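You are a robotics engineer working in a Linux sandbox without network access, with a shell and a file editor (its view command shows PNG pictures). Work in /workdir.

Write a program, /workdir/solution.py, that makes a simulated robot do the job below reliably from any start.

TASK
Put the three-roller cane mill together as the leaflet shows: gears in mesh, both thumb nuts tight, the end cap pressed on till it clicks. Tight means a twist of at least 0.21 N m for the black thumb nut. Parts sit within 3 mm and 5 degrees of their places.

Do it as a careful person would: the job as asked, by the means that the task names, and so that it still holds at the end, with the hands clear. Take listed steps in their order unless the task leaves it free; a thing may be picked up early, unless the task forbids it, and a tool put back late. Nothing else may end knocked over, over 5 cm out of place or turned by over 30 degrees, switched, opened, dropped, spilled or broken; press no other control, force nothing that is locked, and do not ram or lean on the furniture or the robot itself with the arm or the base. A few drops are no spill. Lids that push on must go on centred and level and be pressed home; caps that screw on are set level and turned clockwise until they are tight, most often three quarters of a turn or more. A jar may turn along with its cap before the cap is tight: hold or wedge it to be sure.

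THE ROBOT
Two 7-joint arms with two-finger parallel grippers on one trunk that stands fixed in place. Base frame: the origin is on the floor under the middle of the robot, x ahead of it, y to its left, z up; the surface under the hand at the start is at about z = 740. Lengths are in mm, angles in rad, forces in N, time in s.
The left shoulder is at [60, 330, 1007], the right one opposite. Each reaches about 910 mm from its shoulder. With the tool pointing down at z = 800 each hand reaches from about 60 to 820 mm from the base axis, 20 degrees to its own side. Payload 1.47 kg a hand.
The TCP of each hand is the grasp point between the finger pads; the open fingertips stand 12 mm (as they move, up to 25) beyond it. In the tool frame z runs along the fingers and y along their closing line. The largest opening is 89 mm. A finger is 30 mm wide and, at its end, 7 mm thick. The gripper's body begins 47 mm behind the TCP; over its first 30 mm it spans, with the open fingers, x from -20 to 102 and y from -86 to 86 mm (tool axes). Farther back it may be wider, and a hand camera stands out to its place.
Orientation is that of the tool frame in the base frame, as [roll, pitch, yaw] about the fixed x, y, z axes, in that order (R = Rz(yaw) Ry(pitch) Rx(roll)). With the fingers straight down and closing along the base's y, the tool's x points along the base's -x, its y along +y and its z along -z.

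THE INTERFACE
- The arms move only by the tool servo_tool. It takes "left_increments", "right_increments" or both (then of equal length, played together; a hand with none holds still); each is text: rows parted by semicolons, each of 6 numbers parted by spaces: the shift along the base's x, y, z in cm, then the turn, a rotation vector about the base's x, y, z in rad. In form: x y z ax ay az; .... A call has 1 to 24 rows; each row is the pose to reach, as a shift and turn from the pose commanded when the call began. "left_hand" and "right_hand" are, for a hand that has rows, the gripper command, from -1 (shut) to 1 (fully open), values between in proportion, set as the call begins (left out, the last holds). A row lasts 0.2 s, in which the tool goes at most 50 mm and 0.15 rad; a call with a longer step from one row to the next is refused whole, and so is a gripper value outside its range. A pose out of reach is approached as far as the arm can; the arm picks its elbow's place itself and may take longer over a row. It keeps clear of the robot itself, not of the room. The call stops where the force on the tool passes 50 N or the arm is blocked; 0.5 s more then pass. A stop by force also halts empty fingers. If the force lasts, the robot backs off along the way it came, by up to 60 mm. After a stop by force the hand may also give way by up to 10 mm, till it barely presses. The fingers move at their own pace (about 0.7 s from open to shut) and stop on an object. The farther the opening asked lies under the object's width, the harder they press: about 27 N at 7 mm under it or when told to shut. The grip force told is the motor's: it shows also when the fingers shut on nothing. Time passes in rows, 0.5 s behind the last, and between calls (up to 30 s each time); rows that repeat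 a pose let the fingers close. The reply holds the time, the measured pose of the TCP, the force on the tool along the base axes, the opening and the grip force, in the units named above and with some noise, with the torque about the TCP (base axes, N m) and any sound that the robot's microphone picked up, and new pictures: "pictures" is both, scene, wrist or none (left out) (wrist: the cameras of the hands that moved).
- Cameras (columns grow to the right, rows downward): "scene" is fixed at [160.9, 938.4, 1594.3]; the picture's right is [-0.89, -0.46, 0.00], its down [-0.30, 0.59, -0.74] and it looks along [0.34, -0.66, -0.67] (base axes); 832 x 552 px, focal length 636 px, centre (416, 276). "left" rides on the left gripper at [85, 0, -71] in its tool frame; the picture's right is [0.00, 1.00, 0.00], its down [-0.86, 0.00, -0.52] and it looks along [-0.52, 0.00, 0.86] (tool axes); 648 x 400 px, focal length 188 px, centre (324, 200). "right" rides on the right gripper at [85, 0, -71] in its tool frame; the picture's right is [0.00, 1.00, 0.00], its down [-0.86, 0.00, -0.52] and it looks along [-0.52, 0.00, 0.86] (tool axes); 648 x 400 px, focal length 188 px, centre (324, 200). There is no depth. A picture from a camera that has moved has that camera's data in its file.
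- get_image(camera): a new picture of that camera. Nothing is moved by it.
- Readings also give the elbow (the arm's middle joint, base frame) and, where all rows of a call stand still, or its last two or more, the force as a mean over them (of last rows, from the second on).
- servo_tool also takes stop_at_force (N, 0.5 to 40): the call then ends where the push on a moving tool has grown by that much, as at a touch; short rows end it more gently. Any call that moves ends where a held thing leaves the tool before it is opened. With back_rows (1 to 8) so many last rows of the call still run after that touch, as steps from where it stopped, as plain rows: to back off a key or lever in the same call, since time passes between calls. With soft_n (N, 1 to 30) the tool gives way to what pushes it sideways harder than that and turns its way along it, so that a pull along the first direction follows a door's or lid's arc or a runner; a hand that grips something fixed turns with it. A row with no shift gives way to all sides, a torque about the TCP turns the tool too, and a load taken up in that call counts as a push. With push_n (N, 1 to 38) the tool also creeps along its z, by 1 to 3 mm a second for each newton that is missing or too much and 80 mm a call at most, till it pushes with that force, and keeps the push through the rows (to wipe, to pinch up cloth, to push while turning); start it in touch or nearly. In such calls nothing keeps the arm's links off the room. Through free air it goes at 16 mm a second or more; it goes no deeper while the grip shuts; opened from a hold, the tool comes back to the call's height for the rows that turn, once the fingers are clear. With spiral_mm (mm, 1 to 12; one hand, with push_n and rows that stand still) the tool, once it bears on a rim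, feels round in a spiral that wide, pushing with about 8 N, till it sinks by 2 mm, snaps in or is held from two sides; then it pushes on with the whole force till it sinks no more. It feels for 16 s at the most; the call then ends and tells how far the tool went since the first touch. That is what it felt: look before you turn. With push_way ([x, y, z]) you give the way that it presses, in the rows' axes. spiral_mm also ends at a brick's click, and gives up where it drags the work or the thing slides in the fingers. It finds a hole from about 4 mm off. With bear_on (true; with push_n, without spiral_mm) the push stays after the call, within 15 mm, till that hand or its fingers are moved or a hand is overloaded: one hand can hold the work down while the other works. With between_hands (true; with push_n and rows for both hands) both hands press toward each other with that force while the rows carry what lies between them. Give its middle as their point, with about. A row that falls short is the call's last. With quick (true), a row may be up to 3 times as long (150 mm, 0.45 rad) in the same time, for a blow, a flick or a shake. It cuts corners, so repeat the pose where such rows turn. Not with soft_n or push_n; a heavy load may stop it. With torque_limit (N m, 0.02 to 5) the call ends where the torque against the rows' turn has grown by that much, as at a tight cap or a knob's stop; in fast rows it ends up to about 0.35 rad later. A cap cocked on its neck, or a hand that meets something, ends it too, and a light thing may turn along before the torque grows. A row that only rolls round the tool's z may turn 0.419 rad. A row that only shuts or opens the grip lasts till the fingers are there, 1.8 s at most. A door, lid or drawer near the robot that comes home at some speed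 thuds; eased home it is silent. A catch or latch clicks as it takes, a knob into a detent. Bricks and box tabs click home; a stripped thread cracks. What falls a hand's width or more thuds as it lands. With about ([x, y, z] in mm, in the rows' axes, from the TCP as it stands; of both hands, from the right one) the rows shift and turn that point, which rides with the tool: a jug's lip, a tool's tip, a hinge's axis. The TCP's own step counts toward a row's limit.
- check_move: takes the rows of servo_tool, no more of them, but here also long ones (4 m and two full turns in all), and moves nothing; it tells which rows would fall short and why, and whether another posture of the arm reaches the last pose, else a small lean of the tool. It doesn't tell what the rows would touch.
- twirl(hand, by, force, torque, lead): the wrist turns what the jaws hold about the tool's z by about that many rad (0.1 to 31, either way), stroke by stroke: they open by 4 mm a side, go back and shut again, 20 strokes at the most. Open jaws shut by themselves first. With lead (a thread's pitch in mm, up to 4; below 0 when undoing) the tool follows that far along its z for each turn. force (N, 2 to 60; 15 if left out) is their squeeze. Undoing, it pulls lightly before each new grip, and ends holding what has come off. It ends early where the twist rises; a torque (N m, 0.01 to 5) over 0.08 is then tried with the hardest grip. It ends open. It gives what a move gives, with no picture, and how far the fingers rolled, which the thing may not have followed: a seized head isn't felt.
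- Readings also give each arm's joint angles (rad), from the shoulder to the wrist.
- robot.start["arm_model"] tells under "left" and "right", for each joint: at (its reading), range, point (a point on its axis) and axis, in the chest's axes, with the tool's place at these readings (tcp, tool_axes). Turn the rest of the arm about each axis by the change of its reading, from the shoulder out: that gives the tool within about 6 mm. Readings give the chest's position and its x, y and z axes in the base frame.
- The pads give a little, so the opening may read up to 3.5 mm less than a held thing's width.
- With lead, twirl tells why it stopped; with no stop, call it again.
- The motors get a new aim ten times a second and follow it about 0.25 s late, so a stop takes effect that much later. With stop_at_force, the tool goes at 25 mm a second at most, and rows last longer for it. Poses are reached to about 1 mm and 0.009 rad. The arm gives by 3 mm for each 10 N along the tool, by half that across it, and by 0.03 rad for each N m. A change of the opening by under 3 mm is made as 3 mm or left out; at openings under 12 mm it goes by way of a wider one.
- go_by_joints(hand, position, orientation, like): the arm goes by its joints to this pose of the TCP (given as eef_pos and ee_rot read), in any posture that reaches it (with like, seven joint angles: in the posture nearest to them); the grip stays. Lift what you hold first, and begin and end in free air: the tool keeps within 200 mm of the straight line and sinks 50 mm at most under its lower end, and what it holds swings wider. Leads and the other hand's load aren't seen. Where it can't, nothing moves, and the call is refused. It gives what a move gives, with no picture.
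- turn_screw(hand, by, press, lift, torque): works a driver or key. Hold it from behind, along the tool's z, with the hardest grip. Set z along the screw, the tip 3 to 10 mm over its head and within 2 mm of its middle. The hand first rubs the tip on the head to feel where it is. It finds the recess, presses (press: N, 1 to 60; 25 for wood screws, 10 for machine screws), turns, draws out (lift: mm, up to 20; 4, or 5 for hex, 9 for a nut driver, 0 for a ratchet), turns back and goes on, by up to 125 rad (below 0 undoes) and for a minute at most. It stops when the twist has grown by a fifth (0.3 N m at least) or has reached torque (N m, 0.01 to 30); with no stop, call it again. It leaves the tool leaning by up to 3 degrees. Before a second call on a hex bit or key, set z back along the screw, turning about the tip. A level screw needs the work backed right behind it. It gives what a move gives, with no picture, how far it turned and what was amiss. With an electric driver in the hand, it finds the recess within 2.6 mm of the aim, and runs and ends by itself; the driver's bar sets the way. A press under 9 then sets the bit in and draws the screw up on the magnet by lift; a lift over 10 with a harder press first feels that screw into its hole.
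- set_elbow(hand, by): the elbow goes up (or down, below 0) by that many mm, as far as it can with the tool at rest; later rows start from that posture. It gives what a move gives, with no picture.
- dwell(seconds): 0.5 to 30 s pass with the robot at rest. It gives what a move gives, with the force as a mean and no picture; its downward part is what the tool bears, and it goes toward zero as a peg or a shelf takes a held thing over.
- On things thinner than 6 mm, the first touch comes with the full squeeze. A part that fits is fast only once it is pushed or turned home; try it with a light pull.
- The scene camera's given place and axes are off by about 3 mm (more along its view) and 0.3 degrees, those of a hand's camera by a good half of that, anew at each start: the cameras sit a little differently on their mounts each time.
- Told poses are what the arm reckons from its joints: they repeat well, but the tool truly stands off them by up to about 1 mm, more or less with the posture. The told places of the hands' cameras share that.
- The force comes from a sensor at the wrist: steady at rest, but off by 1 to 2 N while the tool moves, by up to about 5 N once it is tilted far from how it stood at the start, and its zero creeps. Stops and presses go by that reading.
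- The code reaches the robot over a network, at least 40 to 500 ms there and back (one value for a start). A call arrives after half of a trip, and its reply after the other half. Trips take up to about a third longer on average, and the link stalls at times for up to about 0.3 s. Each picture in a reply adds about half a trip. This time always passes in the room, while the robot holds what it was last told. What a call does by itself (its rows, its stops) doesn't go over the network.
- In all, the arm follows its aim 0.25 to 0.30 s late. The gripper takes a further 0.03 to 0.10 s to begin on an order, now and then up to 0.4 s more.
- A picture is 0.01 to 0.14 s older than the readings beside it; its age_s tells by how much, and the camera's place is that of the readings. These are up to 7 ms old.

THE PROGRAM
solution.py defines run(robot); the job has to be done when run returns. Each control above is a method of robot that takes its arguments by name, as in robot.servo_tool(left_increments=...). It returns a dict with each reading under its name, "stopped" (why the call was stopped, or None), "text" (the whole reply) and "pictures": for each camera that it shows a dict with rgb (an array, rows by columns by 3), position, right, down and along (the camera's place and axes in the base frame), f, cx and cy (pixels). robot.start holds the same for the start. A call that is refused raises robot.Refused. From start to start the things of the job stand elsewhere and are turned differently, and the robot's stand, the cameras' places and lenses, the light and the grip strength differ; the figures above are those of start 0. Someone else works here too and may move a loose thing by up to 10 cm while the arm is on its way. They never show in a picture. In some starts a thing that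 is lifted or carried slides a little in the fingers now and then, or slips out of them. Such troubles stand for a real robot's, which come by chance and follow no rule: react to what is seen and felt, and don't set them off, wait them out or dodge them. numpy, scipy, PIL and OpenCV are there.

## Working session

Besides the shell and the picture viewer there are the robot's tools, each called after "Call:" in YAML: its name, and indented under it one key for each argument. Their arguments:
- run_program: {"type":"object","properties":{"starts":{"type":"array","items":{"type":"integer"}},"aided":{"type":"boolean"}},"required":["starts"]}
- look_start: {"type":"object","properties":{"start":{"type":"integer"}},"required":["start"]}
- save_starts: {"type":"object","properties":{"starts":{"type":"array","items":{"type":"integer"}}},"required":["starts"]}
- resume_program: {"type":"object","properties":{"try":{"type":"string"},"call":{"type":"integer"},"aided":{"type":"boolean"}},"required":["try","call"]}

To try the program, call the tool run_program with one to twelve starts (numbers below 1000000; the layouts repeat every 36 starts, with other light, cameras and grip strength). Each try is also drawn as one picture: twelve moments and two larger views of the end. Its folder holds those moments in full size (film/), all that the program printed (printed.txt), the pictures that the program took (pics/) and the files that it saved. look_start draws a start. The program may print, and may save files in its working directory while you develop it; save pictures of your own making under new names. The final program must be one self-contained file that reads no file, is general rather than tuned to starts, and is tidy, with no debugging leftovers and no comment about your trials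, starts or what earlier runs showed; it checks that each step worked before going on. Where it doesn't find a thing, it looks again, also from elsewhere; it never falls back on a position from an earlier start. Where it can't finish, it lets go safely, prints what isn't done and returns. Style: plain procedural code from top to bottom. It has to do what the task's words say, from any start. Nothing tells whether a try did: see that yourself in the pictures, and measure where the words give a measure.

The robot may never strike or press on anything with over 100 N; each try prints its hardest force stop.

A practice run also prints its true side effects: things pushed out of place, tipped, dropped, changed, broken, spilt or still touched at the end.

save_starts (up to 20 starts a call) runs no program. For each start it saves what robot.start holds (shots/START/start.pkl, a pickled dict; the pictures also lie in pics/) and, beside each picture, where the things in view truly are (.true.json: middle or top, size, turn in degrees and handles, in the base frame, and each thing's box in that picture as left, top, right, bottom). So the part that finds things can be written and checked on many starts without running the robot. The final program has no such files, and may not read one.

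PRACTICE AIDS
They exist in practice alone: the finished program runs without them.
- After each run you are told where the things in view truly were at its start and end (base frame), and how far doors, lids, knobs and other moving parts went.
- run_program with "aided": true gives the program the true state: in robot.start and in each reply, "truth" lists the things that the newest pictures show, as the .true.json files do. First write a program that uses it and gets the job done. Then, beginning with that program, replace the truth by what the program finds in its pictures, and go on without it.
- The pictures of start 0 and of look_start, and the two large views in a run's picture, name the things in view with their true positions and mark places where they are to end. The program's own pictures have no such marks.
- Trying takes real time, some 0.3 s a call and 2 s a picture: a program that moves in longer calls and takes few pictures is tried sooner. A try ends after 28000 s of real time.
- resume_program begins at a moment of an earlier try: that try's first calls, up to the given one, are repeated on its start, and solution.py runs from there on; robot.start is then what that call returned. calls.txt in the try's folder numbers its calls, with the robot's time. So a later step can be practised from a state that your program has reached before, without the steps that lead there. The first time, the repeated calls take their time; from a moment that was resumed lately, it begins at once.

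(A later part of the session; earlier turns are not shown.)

View /workdir/v/c.png

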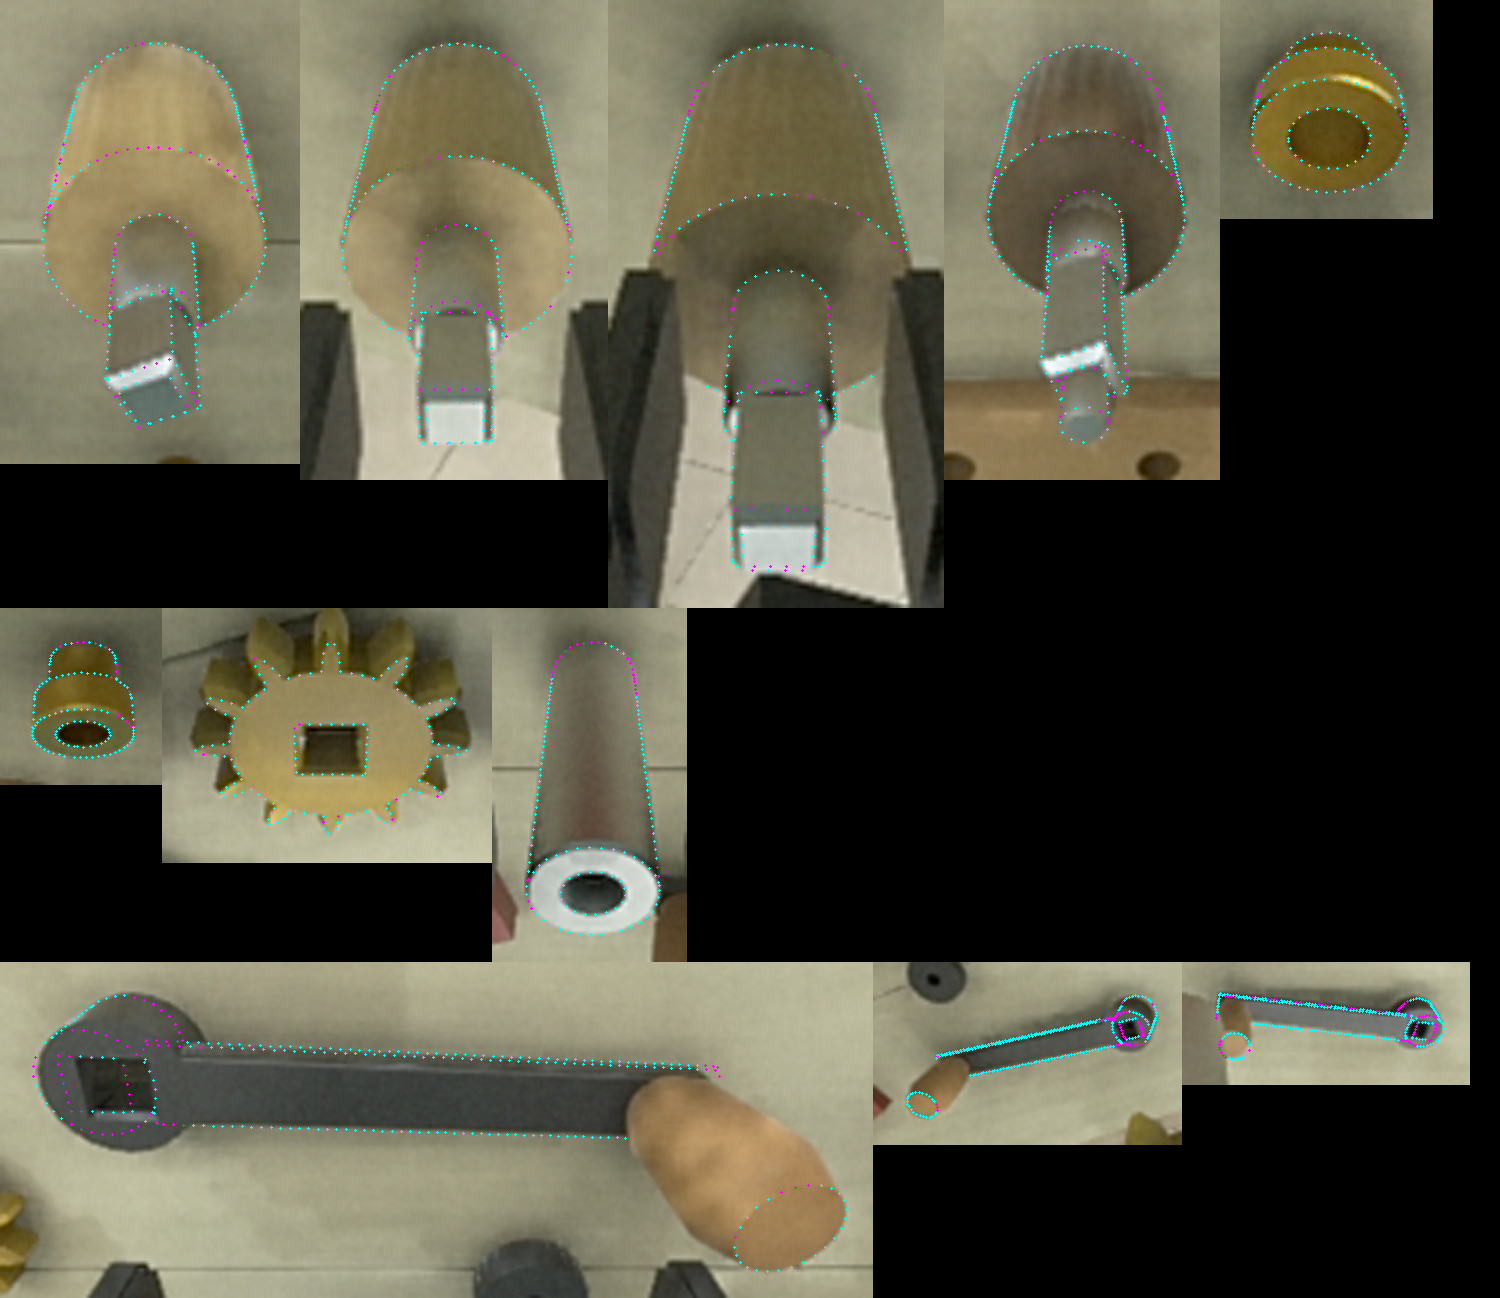

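```bash
cd /workdir && ls -la && ls src runs
```

```text
total 72
drwxr-xr-x  8 agent agent 4096 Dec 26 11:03 .
drwxr-xr-x 22 root  root  4096 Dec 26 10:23 ..
-rw-r--r--  1 agent agent 4988 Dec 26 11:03 gfit.py
-rw-r--r--  1 agent agent 1008 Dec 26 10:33 lib0.py
-rw-r--r--  1 agent agent 2973 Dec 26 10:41 lib1.py
-rw-r--r--  1 agent agent  573 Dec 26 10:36 mont.py
drwxr-xr-x  2 agent agent 4096 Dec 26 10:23 pics
drwxr-xr-x 18 agent agent 4096 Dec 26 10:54 runs
drwxr-xr-x 38 agent agent 4096 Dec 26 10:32 shots
-rw-r--r--  1 agent agent 4253 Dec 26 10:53 solution.py
drwxr-xr-x  2 agent agent 4096 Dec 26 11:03 src
drwxr-xr-x  3 agent agent 4096 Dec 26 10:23 start0
-rw-r--r--  1 agent agent 4015 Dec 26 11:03 t.py
drwxr-xr-x  2 agent agent 4096 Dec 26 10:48 v
-rw-r--r--  1 agent agent  930 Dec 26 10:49 vt.py
runs:
003_start0
004_start0
005_start0
005_start1
005_start10
005_start11
005_start2
005_start3
005_start4
005_start5
005_start6
005_start7
005_start8
005_start9
006_start20
006_start4

src:
10_geom.py
20_vision.py
30_hand.py
```

```bash
cd /workdir && cat src/10_geom.py src/20_vision.py src/30_hand.py
```

```text
# ---------------------------------------------------------------- frames

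def rot(vector):
    return cv2.Rodrigues(np.array(vector, float))[0]


def rot_vector(matrix):
    return Rotation.from_matrix(matrix).as_rotvec()


def frame(place=(0, 0, 0), turn=(0, 0, 0)):
    """A 4x4 pose from a place and a rotation vector or matrix."""
    pose = np.eye(4)
    pose[:3, :3] = turn if np.ndim(turn) == 2 else rot(turn)
    pose[:3, 3] = place
    return pose


def upright(x, y, z, yaw=0.0):
    return frame((x, y, z), (0, 0, yaw))


def apply(pose, points):
    return np.asarray(points, float) @ pose[:3, :3].T + pose[:3, 3]


def shifted(pose, by):
    return frame(pose[:3, 3] + by, pose[:3, :3])


def turned(pose, vector, about):
    """The pose turned by a rotation vector about a point."""
    return frame(about) @ frame(turn=vector) @ frame(-np.asarray(about, float)) @ pose


def yaw_of(pose):
    return np.arctan2(pose[1, 0], pose[0, 0])


def lean_of(pose):
    return np.arccos(np.clip(pose[2, 2], -1, 1))


def wrap(angle, period=2 * np.pi):
    return (angle + period / 2) % period - period / 2


def heading(angle):
    return np.array([np.cos(angle), np.sin(angle), 0.0])


# ---------------------------------------------------------------- solids

def cylinder(radius, z0, z1, stuff, x=0.0, y=0.0):
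    return dict(round=True, stuff=stuff, mid=np.array([x, y, (z0 + z1) / 2]),
                half=np.array([radius, radius, (z1 - z0) / 2]))


def box(x0, x1, y0, y1, z0, z1, stuff):
    low, high = np.array([x0, y0, z0], float), np.array([x1, y1, z1], float)
    return dict(round=False, stuff=stuff, mid=(low + high) / 2, half=np.abs(high - low) / 2)


def ring(radius, z, x=0.0, y=0.0):
    a = np.linspace(0, 2 * np.pi, 37)
    return np.c_[x + radius * np.cos(a), y + radius * np.sin(a), np.full(37, z)]


def oblong(half_x, half_y, z, x=0.0, y=0.0):
    corners = np.array([[1, 1], [-1, 1], [-1, -1], [1, -1], [1, 1]]) * [half_x, half_y]
    return np.c_[corners + [x, y], np.full(5, z)]


def solid_lines(solid, eye):
    """The lines along which a solid shows edges to an eye."""
    (x, y, z), (a, b, c) = solid['mid'], solid['half']
    if solid['round']:
        lines = [ring(a, z - c, x, y), ring(a, z + c, x, y)]
        spread = np.arccos(min(1.0, a / max(np.hypot(eye[0] - x, eye[1] - y), 1e-6)))
        toward = np.arctan2(eye[1] - y, eye[0] - x)
        feet = [[x, y, z - c] + a * heading(toward + s * spread) for s in (-1, 1) if spread]
    else:
        lines = [oblong(a, b, z - c, x, y), oblong(a, b, z + c, x, y)]
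        feet = lines[0][:4]
    return lines + [np.array([foot, foot + [0, 0, 2 * c]]) for foot in feet]


def along_lines(lines, spacing):
    """Evenly spread points on polylines, and the lines' directions there."""
    points, ways = [], []
    for line in lines:
        steps = np.diff(line, axis=0)
        lengths = norm(steps, axis=1)
        ends = np.cumsum(lengths)
        count = max(1, int(round(ends[-1] / spacing)))
        at = (np.arange(count) + 0.5) * ends[-1] / count
        k = np.searchsorted(ends, at)
        ways.append(steps[k] / lengths[k, None])
        points.append(line[k + 1] - ways[-1] * (ends[k] - at)[:, None])
    return np.vstack(points), np.vstack(ways)


def entry(solid, eye, rays, grow=0.0):
    """The t at which each line eye + t * ray enters the solid; inf where it misses."""
    start, half = eye - solid['mid'], solid['half'] + grow
    with np.errstate(all='ignore'):
        a, b = (-half - start) / rays, (half - start) / rays
        near, far = np.minimum(a, b).max(1), np.maximum(a, b).min(1)
        if solid['round']:
            aa, bb = (rays[:, :2] ** 2).sum(1), rays[:, :2] @ start[:2]
            root = np.sqrt(bb * bb - aa * (start[:2] @ start[:2] - half[0] ** 2))
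            near, far = np.maximum(near, (-bb - root) / aa), np.minimum(far, (root - bb) / aa)
        return np.where((near < far) & (far > 0), near, np.inf)


def hidden(points, eye, bodies, grow):
    """Which points are hidden from the eye by bodies, each given as (solids, pose)."""
    result = np.zeros(len(points), bool)
    for solids, pose in bodies:
        back = inv(pose)
        start, rays = apply(back, eye), (points - eye) @ pose[:3, :3]
        for solid in solids:
            result |= entry(solid, start, rays, grow) < 1
    return result


def distance(solids, pose, points):
    """Signed distance from each point to the nearest of the solids."""
    local = apply(inv(pose), points)
    best = np.full(local.shape[:-1], np.inf)
    for solid in solids:
        d = np.abs(local - solid['mid'])
        if solid['round']:
            d = np.stack([np.hypot(d[..., 0], d[..., 1]), d[..., 2]], -1) - solid['half'][1:]
        else:
            d = d - solid['half']
        best = np.minimum(best, norm(np.maximum(d, 0), axis=-1) + np.minimum(d.max(-1), 0))
    return best


# ---------------------------------------------------------------- fitting shapes to pictures

def make_view(picture, hand=None, opening=None):
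    """A picture with its camera's pose, corrected by what calibration found."""
    axes = np.c_[picture['right'], picture['down'], picture['along']]
    pose = frame(picture['position'], Rotation.from_matrix(axes).as_matrix())
    view = dict(f=picture['f'], centre=np.array([picture['cx'], picture['cy']]) - 0.5, hand=[],
                image=cv2.GaussianBlur(np.asarray(picture['rgb'], np.float32), (0, 0), 0.6))
    view['size'] = np.array(view['image'].shape[1::-1])
    if hand:
        view['tool'] = pose @ inv(MOUNT[hand])
        view['hand'] = [(hand_screen(opening), view['tool'])]
        pose = pose @ MOUNT_ERROR[hand]
    view.update(pose=pose, back=inv(pose), eye=pose[:3, 3])
    return view


def project(view, points):
    local = apply(view['back'], points)
    return local[..., :2] / np.maximum(local[..., 2:], 1.0) * view['f'] + view['centre']


def in_picture(view, pixels, margin=4):
    return ((pixels > margin) & (pixels < view['size'] - 1 - margin)).all(-1)


def sample(image, pixels):
    """Values of an image at an array of pixel places."""
    flat = pixels.reshape(-1, 2).astype(np.float32)
    padded = np.zeros((len(flat) // 512 + 1, 512, 2), np.float32)
    padded.reshape(-1, 2)[:len(flat)] = flat
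    values = cv2.remap(image, padded, None, cv2.INTER_LINEAR, borderMode=cv2.BORDER_REPLICATE)
    return values.reshape(-1, *image.shape[2:])[:len(flat)].reshape(pixels.shape[:-1] + image.shape[2:])


def edge_field(view):
    """Per pixel, how clear an edge is (0 to 1), as a vector at twice the edge normal's angle."""
    if 'edges' not in view:
        image = np.log(view['image'] + 25)
        gx, gy = (cv2.Sobel(image, cv2.CV_32F, *d, scale=1 / 8) for d in ((1, 0), (0, 1)))
        field = np.dstack([(gx * gx - gy * gy).sum(2), (2 * gx * gy).sum(2)])
        power = norm(field, axis=2, keepdims=True) + 1e-9
        view['edges'] = (field / power * np.sqrt(power) / (np.sqrt(power) + 0.06)).astype(np.float32)
    return view['edges']


def outline(shape, pose, view, others=(), spacing=1.5):
    """The points of a shape's edges that the view should show, and the edges' directions."""
    eye = apply(inv(pose), view['eye'])
    lines = shape['lines'] + [line for solid in shape['solids'] if solid['stuff'] in EDGED
                              for line in solid_lines(solid, eye)]
    points, ways = along_lines(lines, spacing * max(60.0, norm(eye - shape['middle'])) / view['f'])
    points, ways = apply(pose, points), ways @ pose[:3, :3].T
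    keep = in_picture(view, project(view, points)) & (apply(view['back'], points)[:, 2] > 15)
    points, ways = points[keep], ways[keep]
    keep = ~hidden(points, view['eye'], [(shape['solids'], pose)], -0.25)
    points, ways = points[keep], ways[keep]
    keep = ~hidden(points, view['eye'], list(others) + view['hand'], 0.8)
    return points[keep], ways[keep]


def normals(view, points, ways):
    step = project(view, points + 0.1 * ways) - project(view, points)
    return step[..., ::-1] * [1, -1] / (norm(step, axis=-1, keepdims=True) + 1e-9)


def edge_scores(shape, pose, views, poses, others=(), spacing=2.5):
    """How well the shape's edges, taken as seen at pose, lie on the pictures' edges at each of poses."""
    moves = np.array(poses) @ inv(pose)
    total, count = np.zeros(len(moves)), 0
    for view in views:
        points, ways = outline(shape, pose, view, others, spacing)
        count += len(points)
        for k in range(0, len(moves) if len(points) else 0, 400):
            turns = moves[k:k + 400, :3, :3].transpose(0, 2, 1)
            moved = points @ turns + moves[k:k + 400, None, :3, 3]
            n = normals(view, moved, ways @ turns)
            field = sample(edge_field(view), project(view, moved))
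            agree = field[..., 0] * (n[..., 0] ** 2 - n[..., 1] ** 2) + field[..., 1] * 2 * n[..., 0] * n[..., 1]
            total[k:k + 400] += (agree * np.abs(agree) / (norm(field, axis=-1) + 1e-6)).sum(1)
    return total / max(count, 12)


def steps(reach, step):
    return np.arange(-int(reach / step + 1e-6), int(reach / step + 1e-6) + 1) * step


def search(shape, pose, views, shifts, turns=((0, 0, 0),), others=(), about=None):
    """The best of all shifts and turns of a pose, by edge score."""
    about = apply(pose, shape['middle']) if about is None else about
    poses = np.repeat([turned(pose, turn, about) for turn in turns], len(shifts), axis=0)
    poses[:, :3, 3] += np.tile(shifts, (len(turns), 1))
    scores = edge_scores(shape, pose, views, poses, others)
    return poses[scores.argmax()], scores.max()


def shift_grid(xs, ys, zs=(0.0,), axes=np.eye(3)):
    return np.stack(np.meshgrid(xs, ys, zs), -1).reshape(-1, 3) @ axes.T


def edge_offsets(view, pixels, normal, reach):
    """How far along each normal the picture's edge lies, and a weight for that."""
    offsets = np.arange(-reach - 1, reach + 1.01, 0.5)
    profile = sample(view['image'], pixels[:, None] + offsets[:, None] * normal[:, None])
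    slope = norm(profile[:, 2:] - profile[:, :-2], axis=2)
    peaks = (slope[:, 1:-1] >= slope[:, 2:]) & (slope[:, 1:-1] >= slope[:, :-2])
    best = np.argmax(peaks * slope[:, 1:-1] * np.exp(-0.5 * (offsets[2:-2] / reach) ** 2), 1) + 1
    before, top, after = (slope[np.arange(len(best)), best + k] for k in (-1, 0, 1))
    found = offsets[best + 1] + 0.25 * (before - after) / np.minimum(before - 2 * top + after, -1e-6)
    contrast = top / (profile.mean((1, 2)) + 25)
    weight = np.clip((contrast - 0.04) / 0.12, 0, 1) * np.clip(1 - (found / (reach + 0.3)) ** 2, 0, 1) ** 2
    return np.clip(found, -reach, reach), weight * peaks.any(1)


def refine(shape, pose, views, spread, others=(), axes=np.eye(3), prior=None, reaches=(2.5, 2, 1.5, 1.5, 1, 1)):
    """Moves a pose till the shape's edges lie on the pictures' edges.

    spread tells how far it may be from the prior pose: shifts along and turns about the axes.
    Returns the pose and the share of the edges that were found.
    """
    prior = pose if prior is None else prior
    stiffness = 1 / (np.array(spread, float) + 1e-5) ** 2
    share = 0.0
    for reach in reaches:
        middle = apply(pose, shape['middle'])
        gap = np.r_[(apply(prior, shape['middle']) - middle) @ axes, rot_vector(prior[:3, :3] @ pose[:3, :3].T) @ axes]
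        matrix, vector, weights = np.diag(stiffness), stiffness * gap, [np.zeros(1)]
        for view in views:
            points, ways = outline(shape, pose, view, others)
            if len(points) < 4:
                continue
            pixels, normal = project(view, points), normals(view, points, ways)
            found, weight = edge_offsets(view, pixels, normal, reach)
            motions = [0.01 * a for a in axes.T] + [0.01 * np.cross(a, points - middle) / 100 for a in axes.T]
            rows = np.stack([((project(view, points + m) - pixels) * normal).sum(1) for m in motions], 1)
            rows *= [100, 100, 100, 1e4, 1e4, 1e4]
            matrix, vector = matrix + rows.T @ (rows * weight[:, None]), vector + rows.T @ (weight * found)
            weights.append(weight)
        step = np.linalg.solve(matrix, vector)
        pose = shifted(turned(pose, axes @ step[3:], middle), axes @ step[:3])
        share = np.concatenate(weights).mean()
    return pose, share


# ---------------------------------------------------------------- the hands

def finger_reach(opening):
    """How far the fingertips stand beyond the TCP; they swing on 55 mm links."""
    return 55 * np.sqrt(1 - ((opening / 2 - 8.93) / 55) ** 2) - 31.85


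def hand_screen(opening):
    """The solids of a hand that hide things from its own camera, in the tool frame."""
    tip, solids = finger_reach(opening), [box(-24, 24, -50, 50, -150, -47, 'hand')]
    for s in (1, -1):
        y = s * opening / 2
        solids += [box(-14.5, 15, y, y + s * 7.6, tip - 38, tip, 'hand'),
                   box(-12, 12, y, y + s * 12, tip - 45, tip - 14, 'hand'),
                   box(-18, 18, y + s * 4, y + s * 33, tip - 90, tip - 34, 'hand')]
    return solids


def finger_edges(opening):
    tip, lines = finger_reach(opening), []
    for s in (1, -1):
        y = s * (opening / 2 + 0.08)
        lines += [[[11, y, tip], [-11, y, tip]], [[-14.34, y, tip - 4], [-14.34, y, tip - 30]],
                  [[15, y + s, tip], [15, y + s * 5.5, tip]],
                  [[15, y + s * 7.55, tip - 4], [15, y + s * 7.55, tip - 13]]]
    return dict(solids=[], lines=[np.array(line) for line in lines], middle=np.zeros(3))


def calibrate(hand, reading):
    """Finds from the open fingers in its picture how far a hand's camera stands off its told place."""
    told = make_view(reading['pictures'][hand])
    tool, axes = tool_pose(reading, hand), told['pose'][:3, :3]
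    shape = finger_edges(reading[hand + '_opening'])
    pose, _ = search(shape, tool, [told], shift_grid(steps(6, 0.75), steps(6, 0.75), steps(15, 1.5), axes))
    pose, share = refine(shape, pose, [told], [3, 3, 6, 0, 0, 0], axes=axes)
    MOUNT[hand] = inv(tool) @ told['pose']
    MOUNT_ERROR[hand] = frame((tool[:3, 3] - pose[:3, 3]) @ axes)
    return share > 0.55


def tool_pose(reading, hand):
    return frame(reading[hand + '_eef_pos'], Rotation.from_euler('xyz', reading[hand + '_ee_rot']).as_matrix())
```

```bash
cd /workdir && cat vt.py lib1.py gfit.py mont.py
```

```text
import json, numpy as np
from PIL import Image
np.set_printoptions(suppress=True,precision=2,linewidth=160)
def load(f):
    f=f.replace('.png','')
    c=json.load(open(f+'.json')); c={k:(np.array(v,float) if isinstance(v,list) else v) for k,v in c.items()}
    c['rgb']=np.array(Image.open(f+'.png').convert('RGB')); return c
def ray(c,u,v): return c['along']+c['right']*(u-c['cx'])/c['f']+c['down']*(v-c['cy'])/c['f']
def onz(c,u,v,z):
    d=ray(c,u,v); return c['position']+d*(z-c['position'][2])/d[2]
def tri(*obs):
    A=np.zeros((3,3));b=np.zeros(3)
    for c,u,v in obs:
        d=ray(c,u,v);d/=np.linalg.norm(d);M=np.eye(3)-np.outer(d,d);A+=M;b+=M@c['position']
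    return np.linalg.solve(A,b)
def truth(s):
    T={}
    for c in ['scene','left','right']:
        for t in json.load(open(f'/workdir/shots/{s}/pics/000_{c}.true.json'))['things']:
            T[(t['name'],tuple(t['centre']))]=t
    return list(T.values())
import numpy as np, pickle
from scipy.spatial.transform import Rotation as Rot
S={}
import cv2
def rotv(v): return cv2.Rodrigues(np.array(v,float))[0]
def rvec(R): return Rot.from_matrix(R).as_rotvec()
def pose(r,h):
    return np.array(r[h+'_eef_pos'],float), Rot.from_euler('xyz',r[h+'_ee_rot']).as_matrix()
def down(yaw,tilt=0.0):
    """camera stands toward azimuth yaw; tilt>0: fingers point toward yaw too, camera on top"""
    return rotv([0,0,yaw])@rotv([0,-tilt,0])@np.diag([1.,-1,-1])
def fk(h,q):
    m=S['model'][h]; R=np.eye(3); t=np.zeros(3); P=[];A=[]
    for i in range(7):
        a=np.array(m['axis'][i]); a/=np.linalg.norm(a); p=np.array(m['point'][i])+S['chest']
        P.append(R@p+t); A.append(R@a)
        Q=rotv(a*(q[i]-m['at'][i])); t=t+R@(p-Q@p); R=R@Q
    return R@(np.array(m['tcp'])+S['chest'])+t, R@np.array(m['tool_axes']).T, np.array(P), np.array(A)
def ik(h,p,R,q0=None):
    m=S['model'][h]; lim=np.array(m['range']); sh=np.array(m['point'][0])+S['chest']
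    sg=m['axis'][0][2]
    if q0 is None:
        w=p-247*R[:,2]-sh
        q=np.array([sg*np.arctan2(w[1],w[0]),0.3,0,1.7,0,1.1,0.])
        Rq=fk(h,q)[1]; x=Rq.T@R[:,0]; q[6]=np.arctan2(x[1],x[0])*np.sign(np.dot(m['axis'][6],m['tool_axes'][2]))
    else: q=np.array(q0,float)
    for it in range(60):
        pp,RR,P,A=fk(h,q); e=np.r_[(p-pp)/300,rvec(R@RR.T)]
        if np.abs(e).max()<1e-4: return q
        J=np.vstack([np.cross(A,pp-P).T/300,A.T]); J[:,2]=0
        d=J.T@np.linalg.solve(J@J.T+1e-3*np.eye(6),e)
        q=np.clip(q+d*min(1,0.4/np.abs(d).max()),lim[:,0]+.03,lim[:,1]-.03)
    return None
def init(start):
    S['r']=start; S['model']=start['arm_model']; S['chest']=np.array(start['chest position'])
    S['cmd']={h:pose(start,h) for h in ('left','right')}
def rep(h,tag):
    r=S['r'];p,R=S['cmd'][h];p1,R1=pose(r,h)
    print(tag,h,np.round(p,1),'err',np.round(p1-p,2),np.round(rvec(R1@R.T),4),r['stopped'],r['clock'],'F',r[h+'_force'],'op',r[h+'_opening'],r[h+'_gripper_force'])
def go(robot,h,p=None,R=None,grip=None,pic='none',step=40,hold=1,**kw):
    p0,R0=S['cmd'][h]
    p=p0 if p is None else np.array(p,float); R=R0 if R is None else R
    d=p-p0; w=rvec(R@R0.T)
    n=int(max(1,np.ceil(np.linalg.norm(d)/step),np.ceil(np.linalg.norm(w)/0.13)))
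    assert n+hold<=24
    rows=[np.r_[d*k/n/10,w*k/n] for k in list(range(1,n+1))+[n]*hold]
    a={h+'_increments':';'.join(' '.join('%.4f'%x for x in r) for r in rows)}
    if grip is not None: a[h+'_hand']=grip
    S['r']=robot.servo_tool(pictures=pic,**a,**kw)
    S['cmd'][h]=(p,R); rep(h,'go')
    if S['r']['stopped']: S['cmd'][h]=pose(S['r'],h)
    return S['r']
def jump(robot,h,p,R):
    p=np.array(p,float); q=ik(h,p,R)
    S['r']=robot.go_by_joints(hand=h,position=[float(x) for x in p],orientation=[float(x) for x in Rot.from_matrix(R).as_euler('xyz')],like=[float(x) for x in q])
    S['cmd'][h]=(p,R); rep(h,'jump'); print('    q',np.round(q,3),S['r'][h+'_joint angles'])
    return S['r']
# development tool: fit geometry numbers to pictures
import numpy as np, cv2, json
from numpy.linalg import norm, inv
from scipy.spatial.transform import Rotation
from vt import load
exec(open('src/10_geom.py').read())
def view(f,op=88.8):
    c=load(f); R=np.c_[c['right'],c['down'],c['along']]; c['T']=frame(c['position'],Rotation.from_matrix(R).as_matrix()); c['op']=op
    c['im']=cv2.GaussianBlur(c['rgb'].astype(np.float32),(0,0),0.6); return c
a=np.radians(31.2)
CAM=frame([85,0,-71],np.array([[0,1,0],[-np.cos(a),0,-np.sin(a)],[-np.sin(a),0,np.cos(a)]]).T)
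def tip(w): return 12+55*np.sqrt(1-((w/2-8.93)/55)**2)-42.04
def hand(w):
    t=tip(w); return [box(-15,15,s*w/2,s*(w/2+7),t-38,t,'') for s in(1,-1)]+[box(-17,17,s*w/2,s*(w/2+30),t-90,t-15,'') for s in(1,-1)]+[box(-38,38,-90,90,-150,-50,'')]
LENS=[0,0]
def proj(c,T,P):
    Q=apply(inv(T),P); q=Q[...,:2]/Q[...,2:]; return q*(1+LENS[0]/100+LENS[1]/100*(q*q).sum(-1,keepdims=True))*c['f']+[c['cx']-.5,c['cy']-.5]
def samp(lines,counts=None):
    if counts is None: counts=[max(2,int(norm(np.diff(l,axis=0),axis=1).sum()/1.0)) for l in lines]
    P,W=zip(*[along_lines([l],norm(np.diff(l,axis=0),axis=1).sum()/n) for l,n in zip(lines,counts)])
    return np.vstack(P),np.vstack(W),counts
def gfit(build,par,sig,views,pose,psig,out=None,csig=(1,1,1,.002,.002,.002),rng=(5,4,3,3,2,2,1.5,1.5),crop=None,zoom=3,handmask=True):
    names=list(par); n=len(names)
    x0=np.r_[[par[k] for k in names],np.zeros(6),np.zeros(6),np.zeros(3*len(views))]
    s=np.r_[[sig.get(k,sig['*']) for k in names],psig,csig,[.3]*3*len(views)]+1e-6; x=x0.copy()
    def geo(x,i,counts=None):
        c=views[i]; D=dict(zip(names,x[:n])); so,ex=build(D); LENS[:]=D.get('ff',0),D.get('k1',0)
        T=frame(pose[:3,3]+x[n:n+3],rot(x[n+3:n+6])@pose[:3,:3]); C=shifted(c['T']@frame(x[n+6:n+9],x[n+9:n+12]),x[n+12+3*i:n+15+3*i])
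        eye=apply(inv(T),C[:3,3]); L=[l for q in so if q['stuff']!='-' for l in solid_lines(q,eye)]+ex
        P,W,counts=samp(L,counts); return apply(T,P),W@T[:3,:3].T,counts,so,T,C
    for r in rng:
        A=[];b=[];ww=[];keep=[]
        for i,c in enumerate(views):
            P,W,counts,so,T,C=geo(x,i); uv=proj(c,C,P); t=proj(c,C,P+W*.1)-uv; t/=norm(t,axis=1,keepdims=True)+1e-9; N=t[:,::-1]*[1,-1]
            ok=~hidden(P,C[:3,3],[(so,T)],-.15)&(apply(inv(C),P)[:,2]>20)&(uv>6).all(1)&(uv<np.array(c['rgb'].shape[1::-1])-7).all(1)
            if handmask: ok&=~hidden(P,C[:3,3],[(hand_screen(c['op']),C@inv(c['E'])@inv(CAM))],2)
            o=np.arange(-r-1,r+1.01,.5); M=(uv[:,None]+o[None,:,None]*N[:,None]).astype(np.float32)
            pr=cv2.remap(c['im'],M[...,0],M[...,1],cv2.INTER_LINEAR); g=norm(pr[:,2:]-pr[:,:-2],axis=2); o=o[1:-1]
            pk=(g[:,1:-1]>=g[:,2:])&(g[:,1:-1]>=g[:,:-2]); k=np.argmax(pk*g[:,1:-1]*np.exp(-.5*(o[1:-1]/r)**2),1)+1; I=np.arange(len(k))
            g0,g1,g2=g[I,k-1],g[I,k],g[I,k+1]; d=o[k]+.25*(g0-g2)/np.minimum(g0-2*g1+g2,-1e-6); w=ok*pk.any(1)*np.clip((g1-3)/10,0,1)*np.clip(1-(d/(r+.3))**2,0,1)**2
            J=np.zeros((len(P),len(x)))
            for j in range(len(x)):
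                if s[j]>1e-5 and (j<n+12 or (j-n-12)//3==i):
                    xx=x.copy(); e=s[j]*.01; xx[j]+=e; G=geo(xx,i,counts); J[:,j]=((proj(c,G[5],G[0])-uv)*N).sum(1)/e
            m=w>0; A.append(J[m]);b.append(d[m]);ww.append(w[m]); keep.append((uv[ok],w[ok]))
        A=np.vstack(A);b=np.concatenate(b);w=np.concatenate(ww)/1.0**2
        H=A.T@(A*w[:,None])+np.diag(1/s**2); x=x+np.linalg.solve(H,A.T@(w*b)+(x0-x)/s**2)
    sd=np.sqrt(np.diag(inv(H)))
    print(' '.join(f'{k}={x[j]:.2f}({sd[j]:.2f})' for j,k in enumerate(names)),'| pose',np.round(x[n:n+6],3),'cam',np.round(x[n+6:n+9],2),np.round(np.degrees(x[n+9:n+12]),2),'rms',np.sqrt((w*b*b).sum()/w.sum()).round(2))
    ims=[]
    for c,(uv,w) in zip(views,keep):
        lo=np.maximum(uv.min(0)-10,0).astype(int);hi=np.minimum(uv.max(0)+10,c['rgb'].shape[1::-1]).astype(int)
        im=(255*(c['rgb'][lo[1]:hi[1],lo[0]:hi[0]]/255)**.7).astype(np.uint8); z=min(zoom,900/im.shape[1]); im=cv2.resize(im,None,fx=z,fy=z,interpolation=cv2.INTER_CUBIC)
        for p,q in zip(uv[::2],w[::2]): cv2.circle(im,tuple(np.round((p-lo+.5)*z-.5).astype(int)),1,(0,255,255) if q>.3 else (255,0,255),-1)
        ims.append(im)
    return ims
def sheet(ims,f,W=1500):
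    x=y=h=0;pl=[]
    for i in ims:
        if x+i.shape[1]>W: x=0;y+=h;h=0
        pl.append((x,y));x+=i.shape[1];h=max(h,i.shape[0])
    S=np.zeros((y+h,W,3),np.uint8)
    for i,(x,y) in zip(ims,pl): S[y:y+i.shape[0],x:x+i.shape[1]]=i
    cv2.imwrite(f,S[...,::-1])
import pickle
exec(open('src/20_vision.py').read()); exec(open('src/30_hand.py').read())
EDGED=set('x');MOUNT={};MOUNT_ERROR={}
CAL={}
def cview(s,f,op=88.8):
    h='left' if 'left' in f else 'right'
    if (s,h) not in CAL:
        calibrate(h,pickle.load(open(f'shots/{s}/start.pkl','rb'))); CAL[s,h]=MOUNT_ERROR[h]
    c=view(f,op); c['T0']=c['T']; c['T']=c['T']@CAL[s,h]; c['E']=CAL[s,h]; return c
import sys
from PIL import Image
# usage: mont.py out scale cols crop(l,t,r,b or -) files...
out,sc,cols,crop=sys.argv[1],float(sys.argv[2]),int(sys.argv[3]),sys.argv[4]
ims=[Image.open(f).convert('RGB') for f in sys.argv[5:]]
if crop!='-': ims=[i.crop(tuple(int(x) for x in crop.split(','))) for i in ims]
ims=[i.resize((int(i.width*sc),int(i.height*sc)),Image.LANCZOS) for i in ims]
w=max(i.width for i in ims);h=max(i.height for i in ims)
W=Image.new('RGB',(w*cols,h*((len(ims)+cols-1)//cols)))
for k,i in enumerate(ims): W.paste(i,((k%cols)*w,(k//cols)*h))
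W.save(out)
```

View /workdir/start0/pics/000_scene.png

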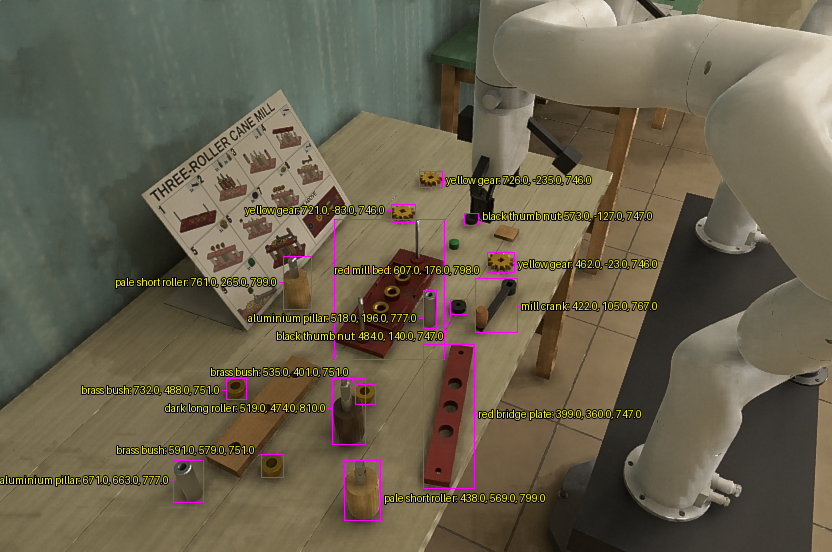

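```bash
cd /workdir && ls runs/005_start0/pics runs/004_start0/pics runs/003_start0/pics runs/006_start4/pics v | head -200; python mont.py v/m.png 1 2 - runs/005_start0/pics/*t.png; cat solution.py | head -80
```

```text
runs/003_start0/pics:
000_left.json
000_left.png
000_right.json
000_right.png
000_scene.json
000_scene.png
001_left.json
001_left.png
003_left.json
003_left.png
006_left.json
006_left.png
008_left.json
008_left.png
015_left.json
015_left.png
020_left.json
020_left.png
025_left.json
025_left.png
030_left.json
030_left.png
035_left.json
035_left.png
040_left.json
040_left.png
045_left.json
045_left.png
050_left.json
050_left.png
055_left.json
055_left.png
060_left.json
060_left.png
065_right.json
065_right.png
070_right.json
070_right.png

runs/004_start0/pics:
000_left.json
000_left.png
000_right.json
000_right.png
000_scene.json
000_scene.png
026_left.json
026_left.png
027_left.json
027_left.png
028_left.json
028_left.png
030_left.json
030_left.png
034_right.json
034_right.png
036_right.json
036_right.png
048_left.json
048_left.png
050_left.json
050_left.png
051_left.json
051_left.png
052_left.json
052_left.png
057_right.json
057_right.png
058_right.json
058_right.png
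070_left.json
070_left.png
072_left.json
072_left.png
073_left.json
073_left.png
074_left.json
074_left.png
078_right.json
078_right.png
080_right.json
080_right.png
091_left.json
091_left.png
092_left.json
092_left.png
093_left.json
093_left.png
095_left.json
095_left.png
099_right.json
099_right.png
100_right.json
100_right.png
111_left.json
111_left.png
112_left.json
112_left.png
113_left.json
113_left.png
114_left.json
114_left.png
118_right.json
118_right.png
119_right.json
119_right.png
130_left.json
130_left.png
131_left.json
131_left.png
132_left.json
132_left.png
133_left.json
133_left.png
137_right.json
137_right.png
138_right.json
138_right.png

runs/005_start0/pics:
000_left.json
000_left.png
000_right.json
000_right.png
000_scene.json
000_scene.png
002_left.json
002_left.png
003_right.json
003_right.png
004_right.json
004_right.png
006_left.json
006_left.png
009_left.json
009_left.png
011_left.json
011_left.png

runs/006_start4/pics:
000_left.json
000_left.png
000_right.json
000_right.png
000_scene.json
000_scene.png
003_left.json
003_left.png
006_left.json
006_left.png
010_left.json
010_left.png
014_left.json
014_left.png
018_left.json
018_left.png
022_left.json
022_left.png
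026_left.json
026_left.png
030_left.json
030_left.png

v:
a.png
b.png
c.png
d.png
leaf.png
sc0.png
sc1.png
sc2.png
sc3.png
sc4.png
sc5.png
import numpy as np, pickle
from scipy.spatial.transform import Rotation as Rot
S={}
import cv2
def rotv(v): return cv2.Rodrigues(np.array(v,float))[0]
def rvec(R): return Rot.from_matrix(R).as_rotvec()
def pose(r,h):
    return np.array(r[h+'_eef_pos'],float), Rot.from_euler('xyz',r[h+'_ee_rot']).as_matrix()
def down(yaw,tilt=0.0):
    """camera stands toward azimuth yaw; tilt>0: fingers point toward yaw too, camera on top"""
    return rotv([0,0,yaw])@rotv([0,-tilt,0])@np.diag([1.,-1,-1])
def fk(h,q):
    m=S['model'][h]; R=np.eye(3); t=np.zeros(3); P=[];A=[]
    for i in range(7):
        a=np.array(m['axis'][i]); a/=np.linalg.norm(a); p=np.array(m['point'][i])+S['chest']
        P.append(R@p+t); A.append(R@a)
        Q=rotv(a*(q[i]-m['at'][i])); t=t+R@(p-Q@p); R=R@Q
    return R@(np.array(m['tcp'])+S['chest'])+t, R@np.array(m['tool_axes']).T, np.array(P), np.array(A)
def ik(h,p,R,q0=None):
    m=S['model'][h]; lim=np.array(m['range']); sh=np.array(m['point'][0])+S['chest']
    sg=m['axis'][0][2]
    if q0 is None:
        w=p-247*R[:,2]-sh
        q=np.array([sg*np.arctan2(w[1],w[0]),0.3,0,1.7,0,1.1,0.])
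        Rq=fk(h,q)[1]; x=Rq.T@R[:,0]; q[6]=np.arctan2(x[1],x[0])*np.sign(np.dot(m['axis'][6],m['tool_axes'][2]))
    else: q=np.array(q0,float)
    for it in range(60):
        pp,RR,P,A=fk(h,q); e=np.r_[(p-pp)/300,rvec(R@RR.T)]
        if np.abs(e).max()<1e-4: return q
        J=np.vstack([np.cross(A,pp-P).T/300,A.T]); J[:,2]=0
        d=J.T@np.linalg.solve(J@J.T+1e-3*np.eye(6),e)
        q=np.clip(q+d*min(1,0.4/np.abs(d).max()),lim[:,0]+.03,lim[:,1]-.03)
    return None
def init(start):
    S['r']=start; S['model']=start['arm_model']; S['chest']=np.array(start['chest position'])
    S['cmd']={h:pose(start,h) for h in ('left','right')}
def rep(h,tag):
    r=S['r'];p,R=S['cmd'][h];p1,R1=pose(r,h)
    print(tag,h,np.round(p,1),'err',np.round(p1-p,2),np.round(rvec(R1@R.T),4),r['stopped'],r['clock'],'F',r[h+'_force'],'op',r[h+'_opening'],r[h+'_gripper_force'])
def go(robot,h,p=None,R=None,grip=None,pic='none',step=40,hold=1,**kw):
    p0,R0=S['cmd'][h]
    p=p0 if p is None else np.array(p,float); R=R0 if R is None else R
    d=p-p0; w=rvec(R@R0.T)
    n=int(max(1,np.ceil(np.linalg.norm(d)/step),np.ceil(np.linalg.norm(w)/0.13)))
    assert n+hold<=24
    rows=[np.r_[d*k/n/10,w*k/n] for k in list(range(1,n+1))+[n]*hold]
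    a={h+'_increments':';'.join(' '.join('%.4f'%x for x in r) for r in rows)}
    if grip is not None: a[h+'_hand']=grip
    S['r']=robot.servo_tool(pictures=pic,**a,**kw)
    S['cmd'][h]=(p,R); rep(h,'go')
    if S['r']['stopped']: S['cmd'][h]=pose(S['r'],h)
    return S['r']
def jump(robot,h,p,R):
    p=np.array(p,float); q=ik(h,p,R)
    S['r']=robot.go_by_joints(hand=h,position=[float(x) for x in p],orientation=[float(x) for x in Rot.from_matrix(R).as_euler('xyz')],like=[float(x) for x in q])
    S['cmd'][h]=(p,R); rep(h,'jump'); print('    q',np.round(q,3),S['r'][h+'_joint angles'])
    return S['r']
def run(robot):
    init(robot.start)
    global rep
    rep=lambda *a:None
    T={t['name']:t for t in robot.start['truth'] if 'roller' not in t['name'] or t['tilt']>45}
    L='left'
    def shot(cam,yaw,tilt=0,lift=950):
        R=down(np.radians(yaw),np.radians(tilt)); p=np.array(cam,float)-R@[85,0,-71]
        q=ik(L,np.array([p[0],p[1],lift]),R)
        if q is None: print('no',cam); return
        S['r']=robot.go_by_joints(hand=L,position=[float(p[0]),float(p[1]),lift],orientation=[float(x) for x in Rot.from_matrix(R).as_euler('xyz')],like=[float(x) for x in q])
        S['cmd'][L]=(np.array([p[0],p[1],lift]),R)
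        go(robot,L,p,hold=2,pic='wrist'); go(robot,L,[p[0],p[1],lift])
    if 'dark long roller' in T:
        shot((735,553,845),-5);shot((720,553,845),-90); shot((690,553,845),-90)
        c=T['mill crank']['centre']
        shot((c[0],c[1],880),62); shot((c[0]+30,c[1]+57,880),62); shot((c[0]+50,c[1]-30,880),-28)
        c=T['red bridge plate']['centre']
        shot((c[0],c[1],880),4); shot((c[0]+50,c[1]+60,860),4)
    else:
        shot((520,485,845),90); shot((490,485,845),90)
        shot((593,194,860),1); shot((660,194,860),1); shot((593,194,950),1,lift=980); shot((593,290,900),91,-10);shot((593,400,880),91,-15);shot((593,20,900),-89,-10)
```

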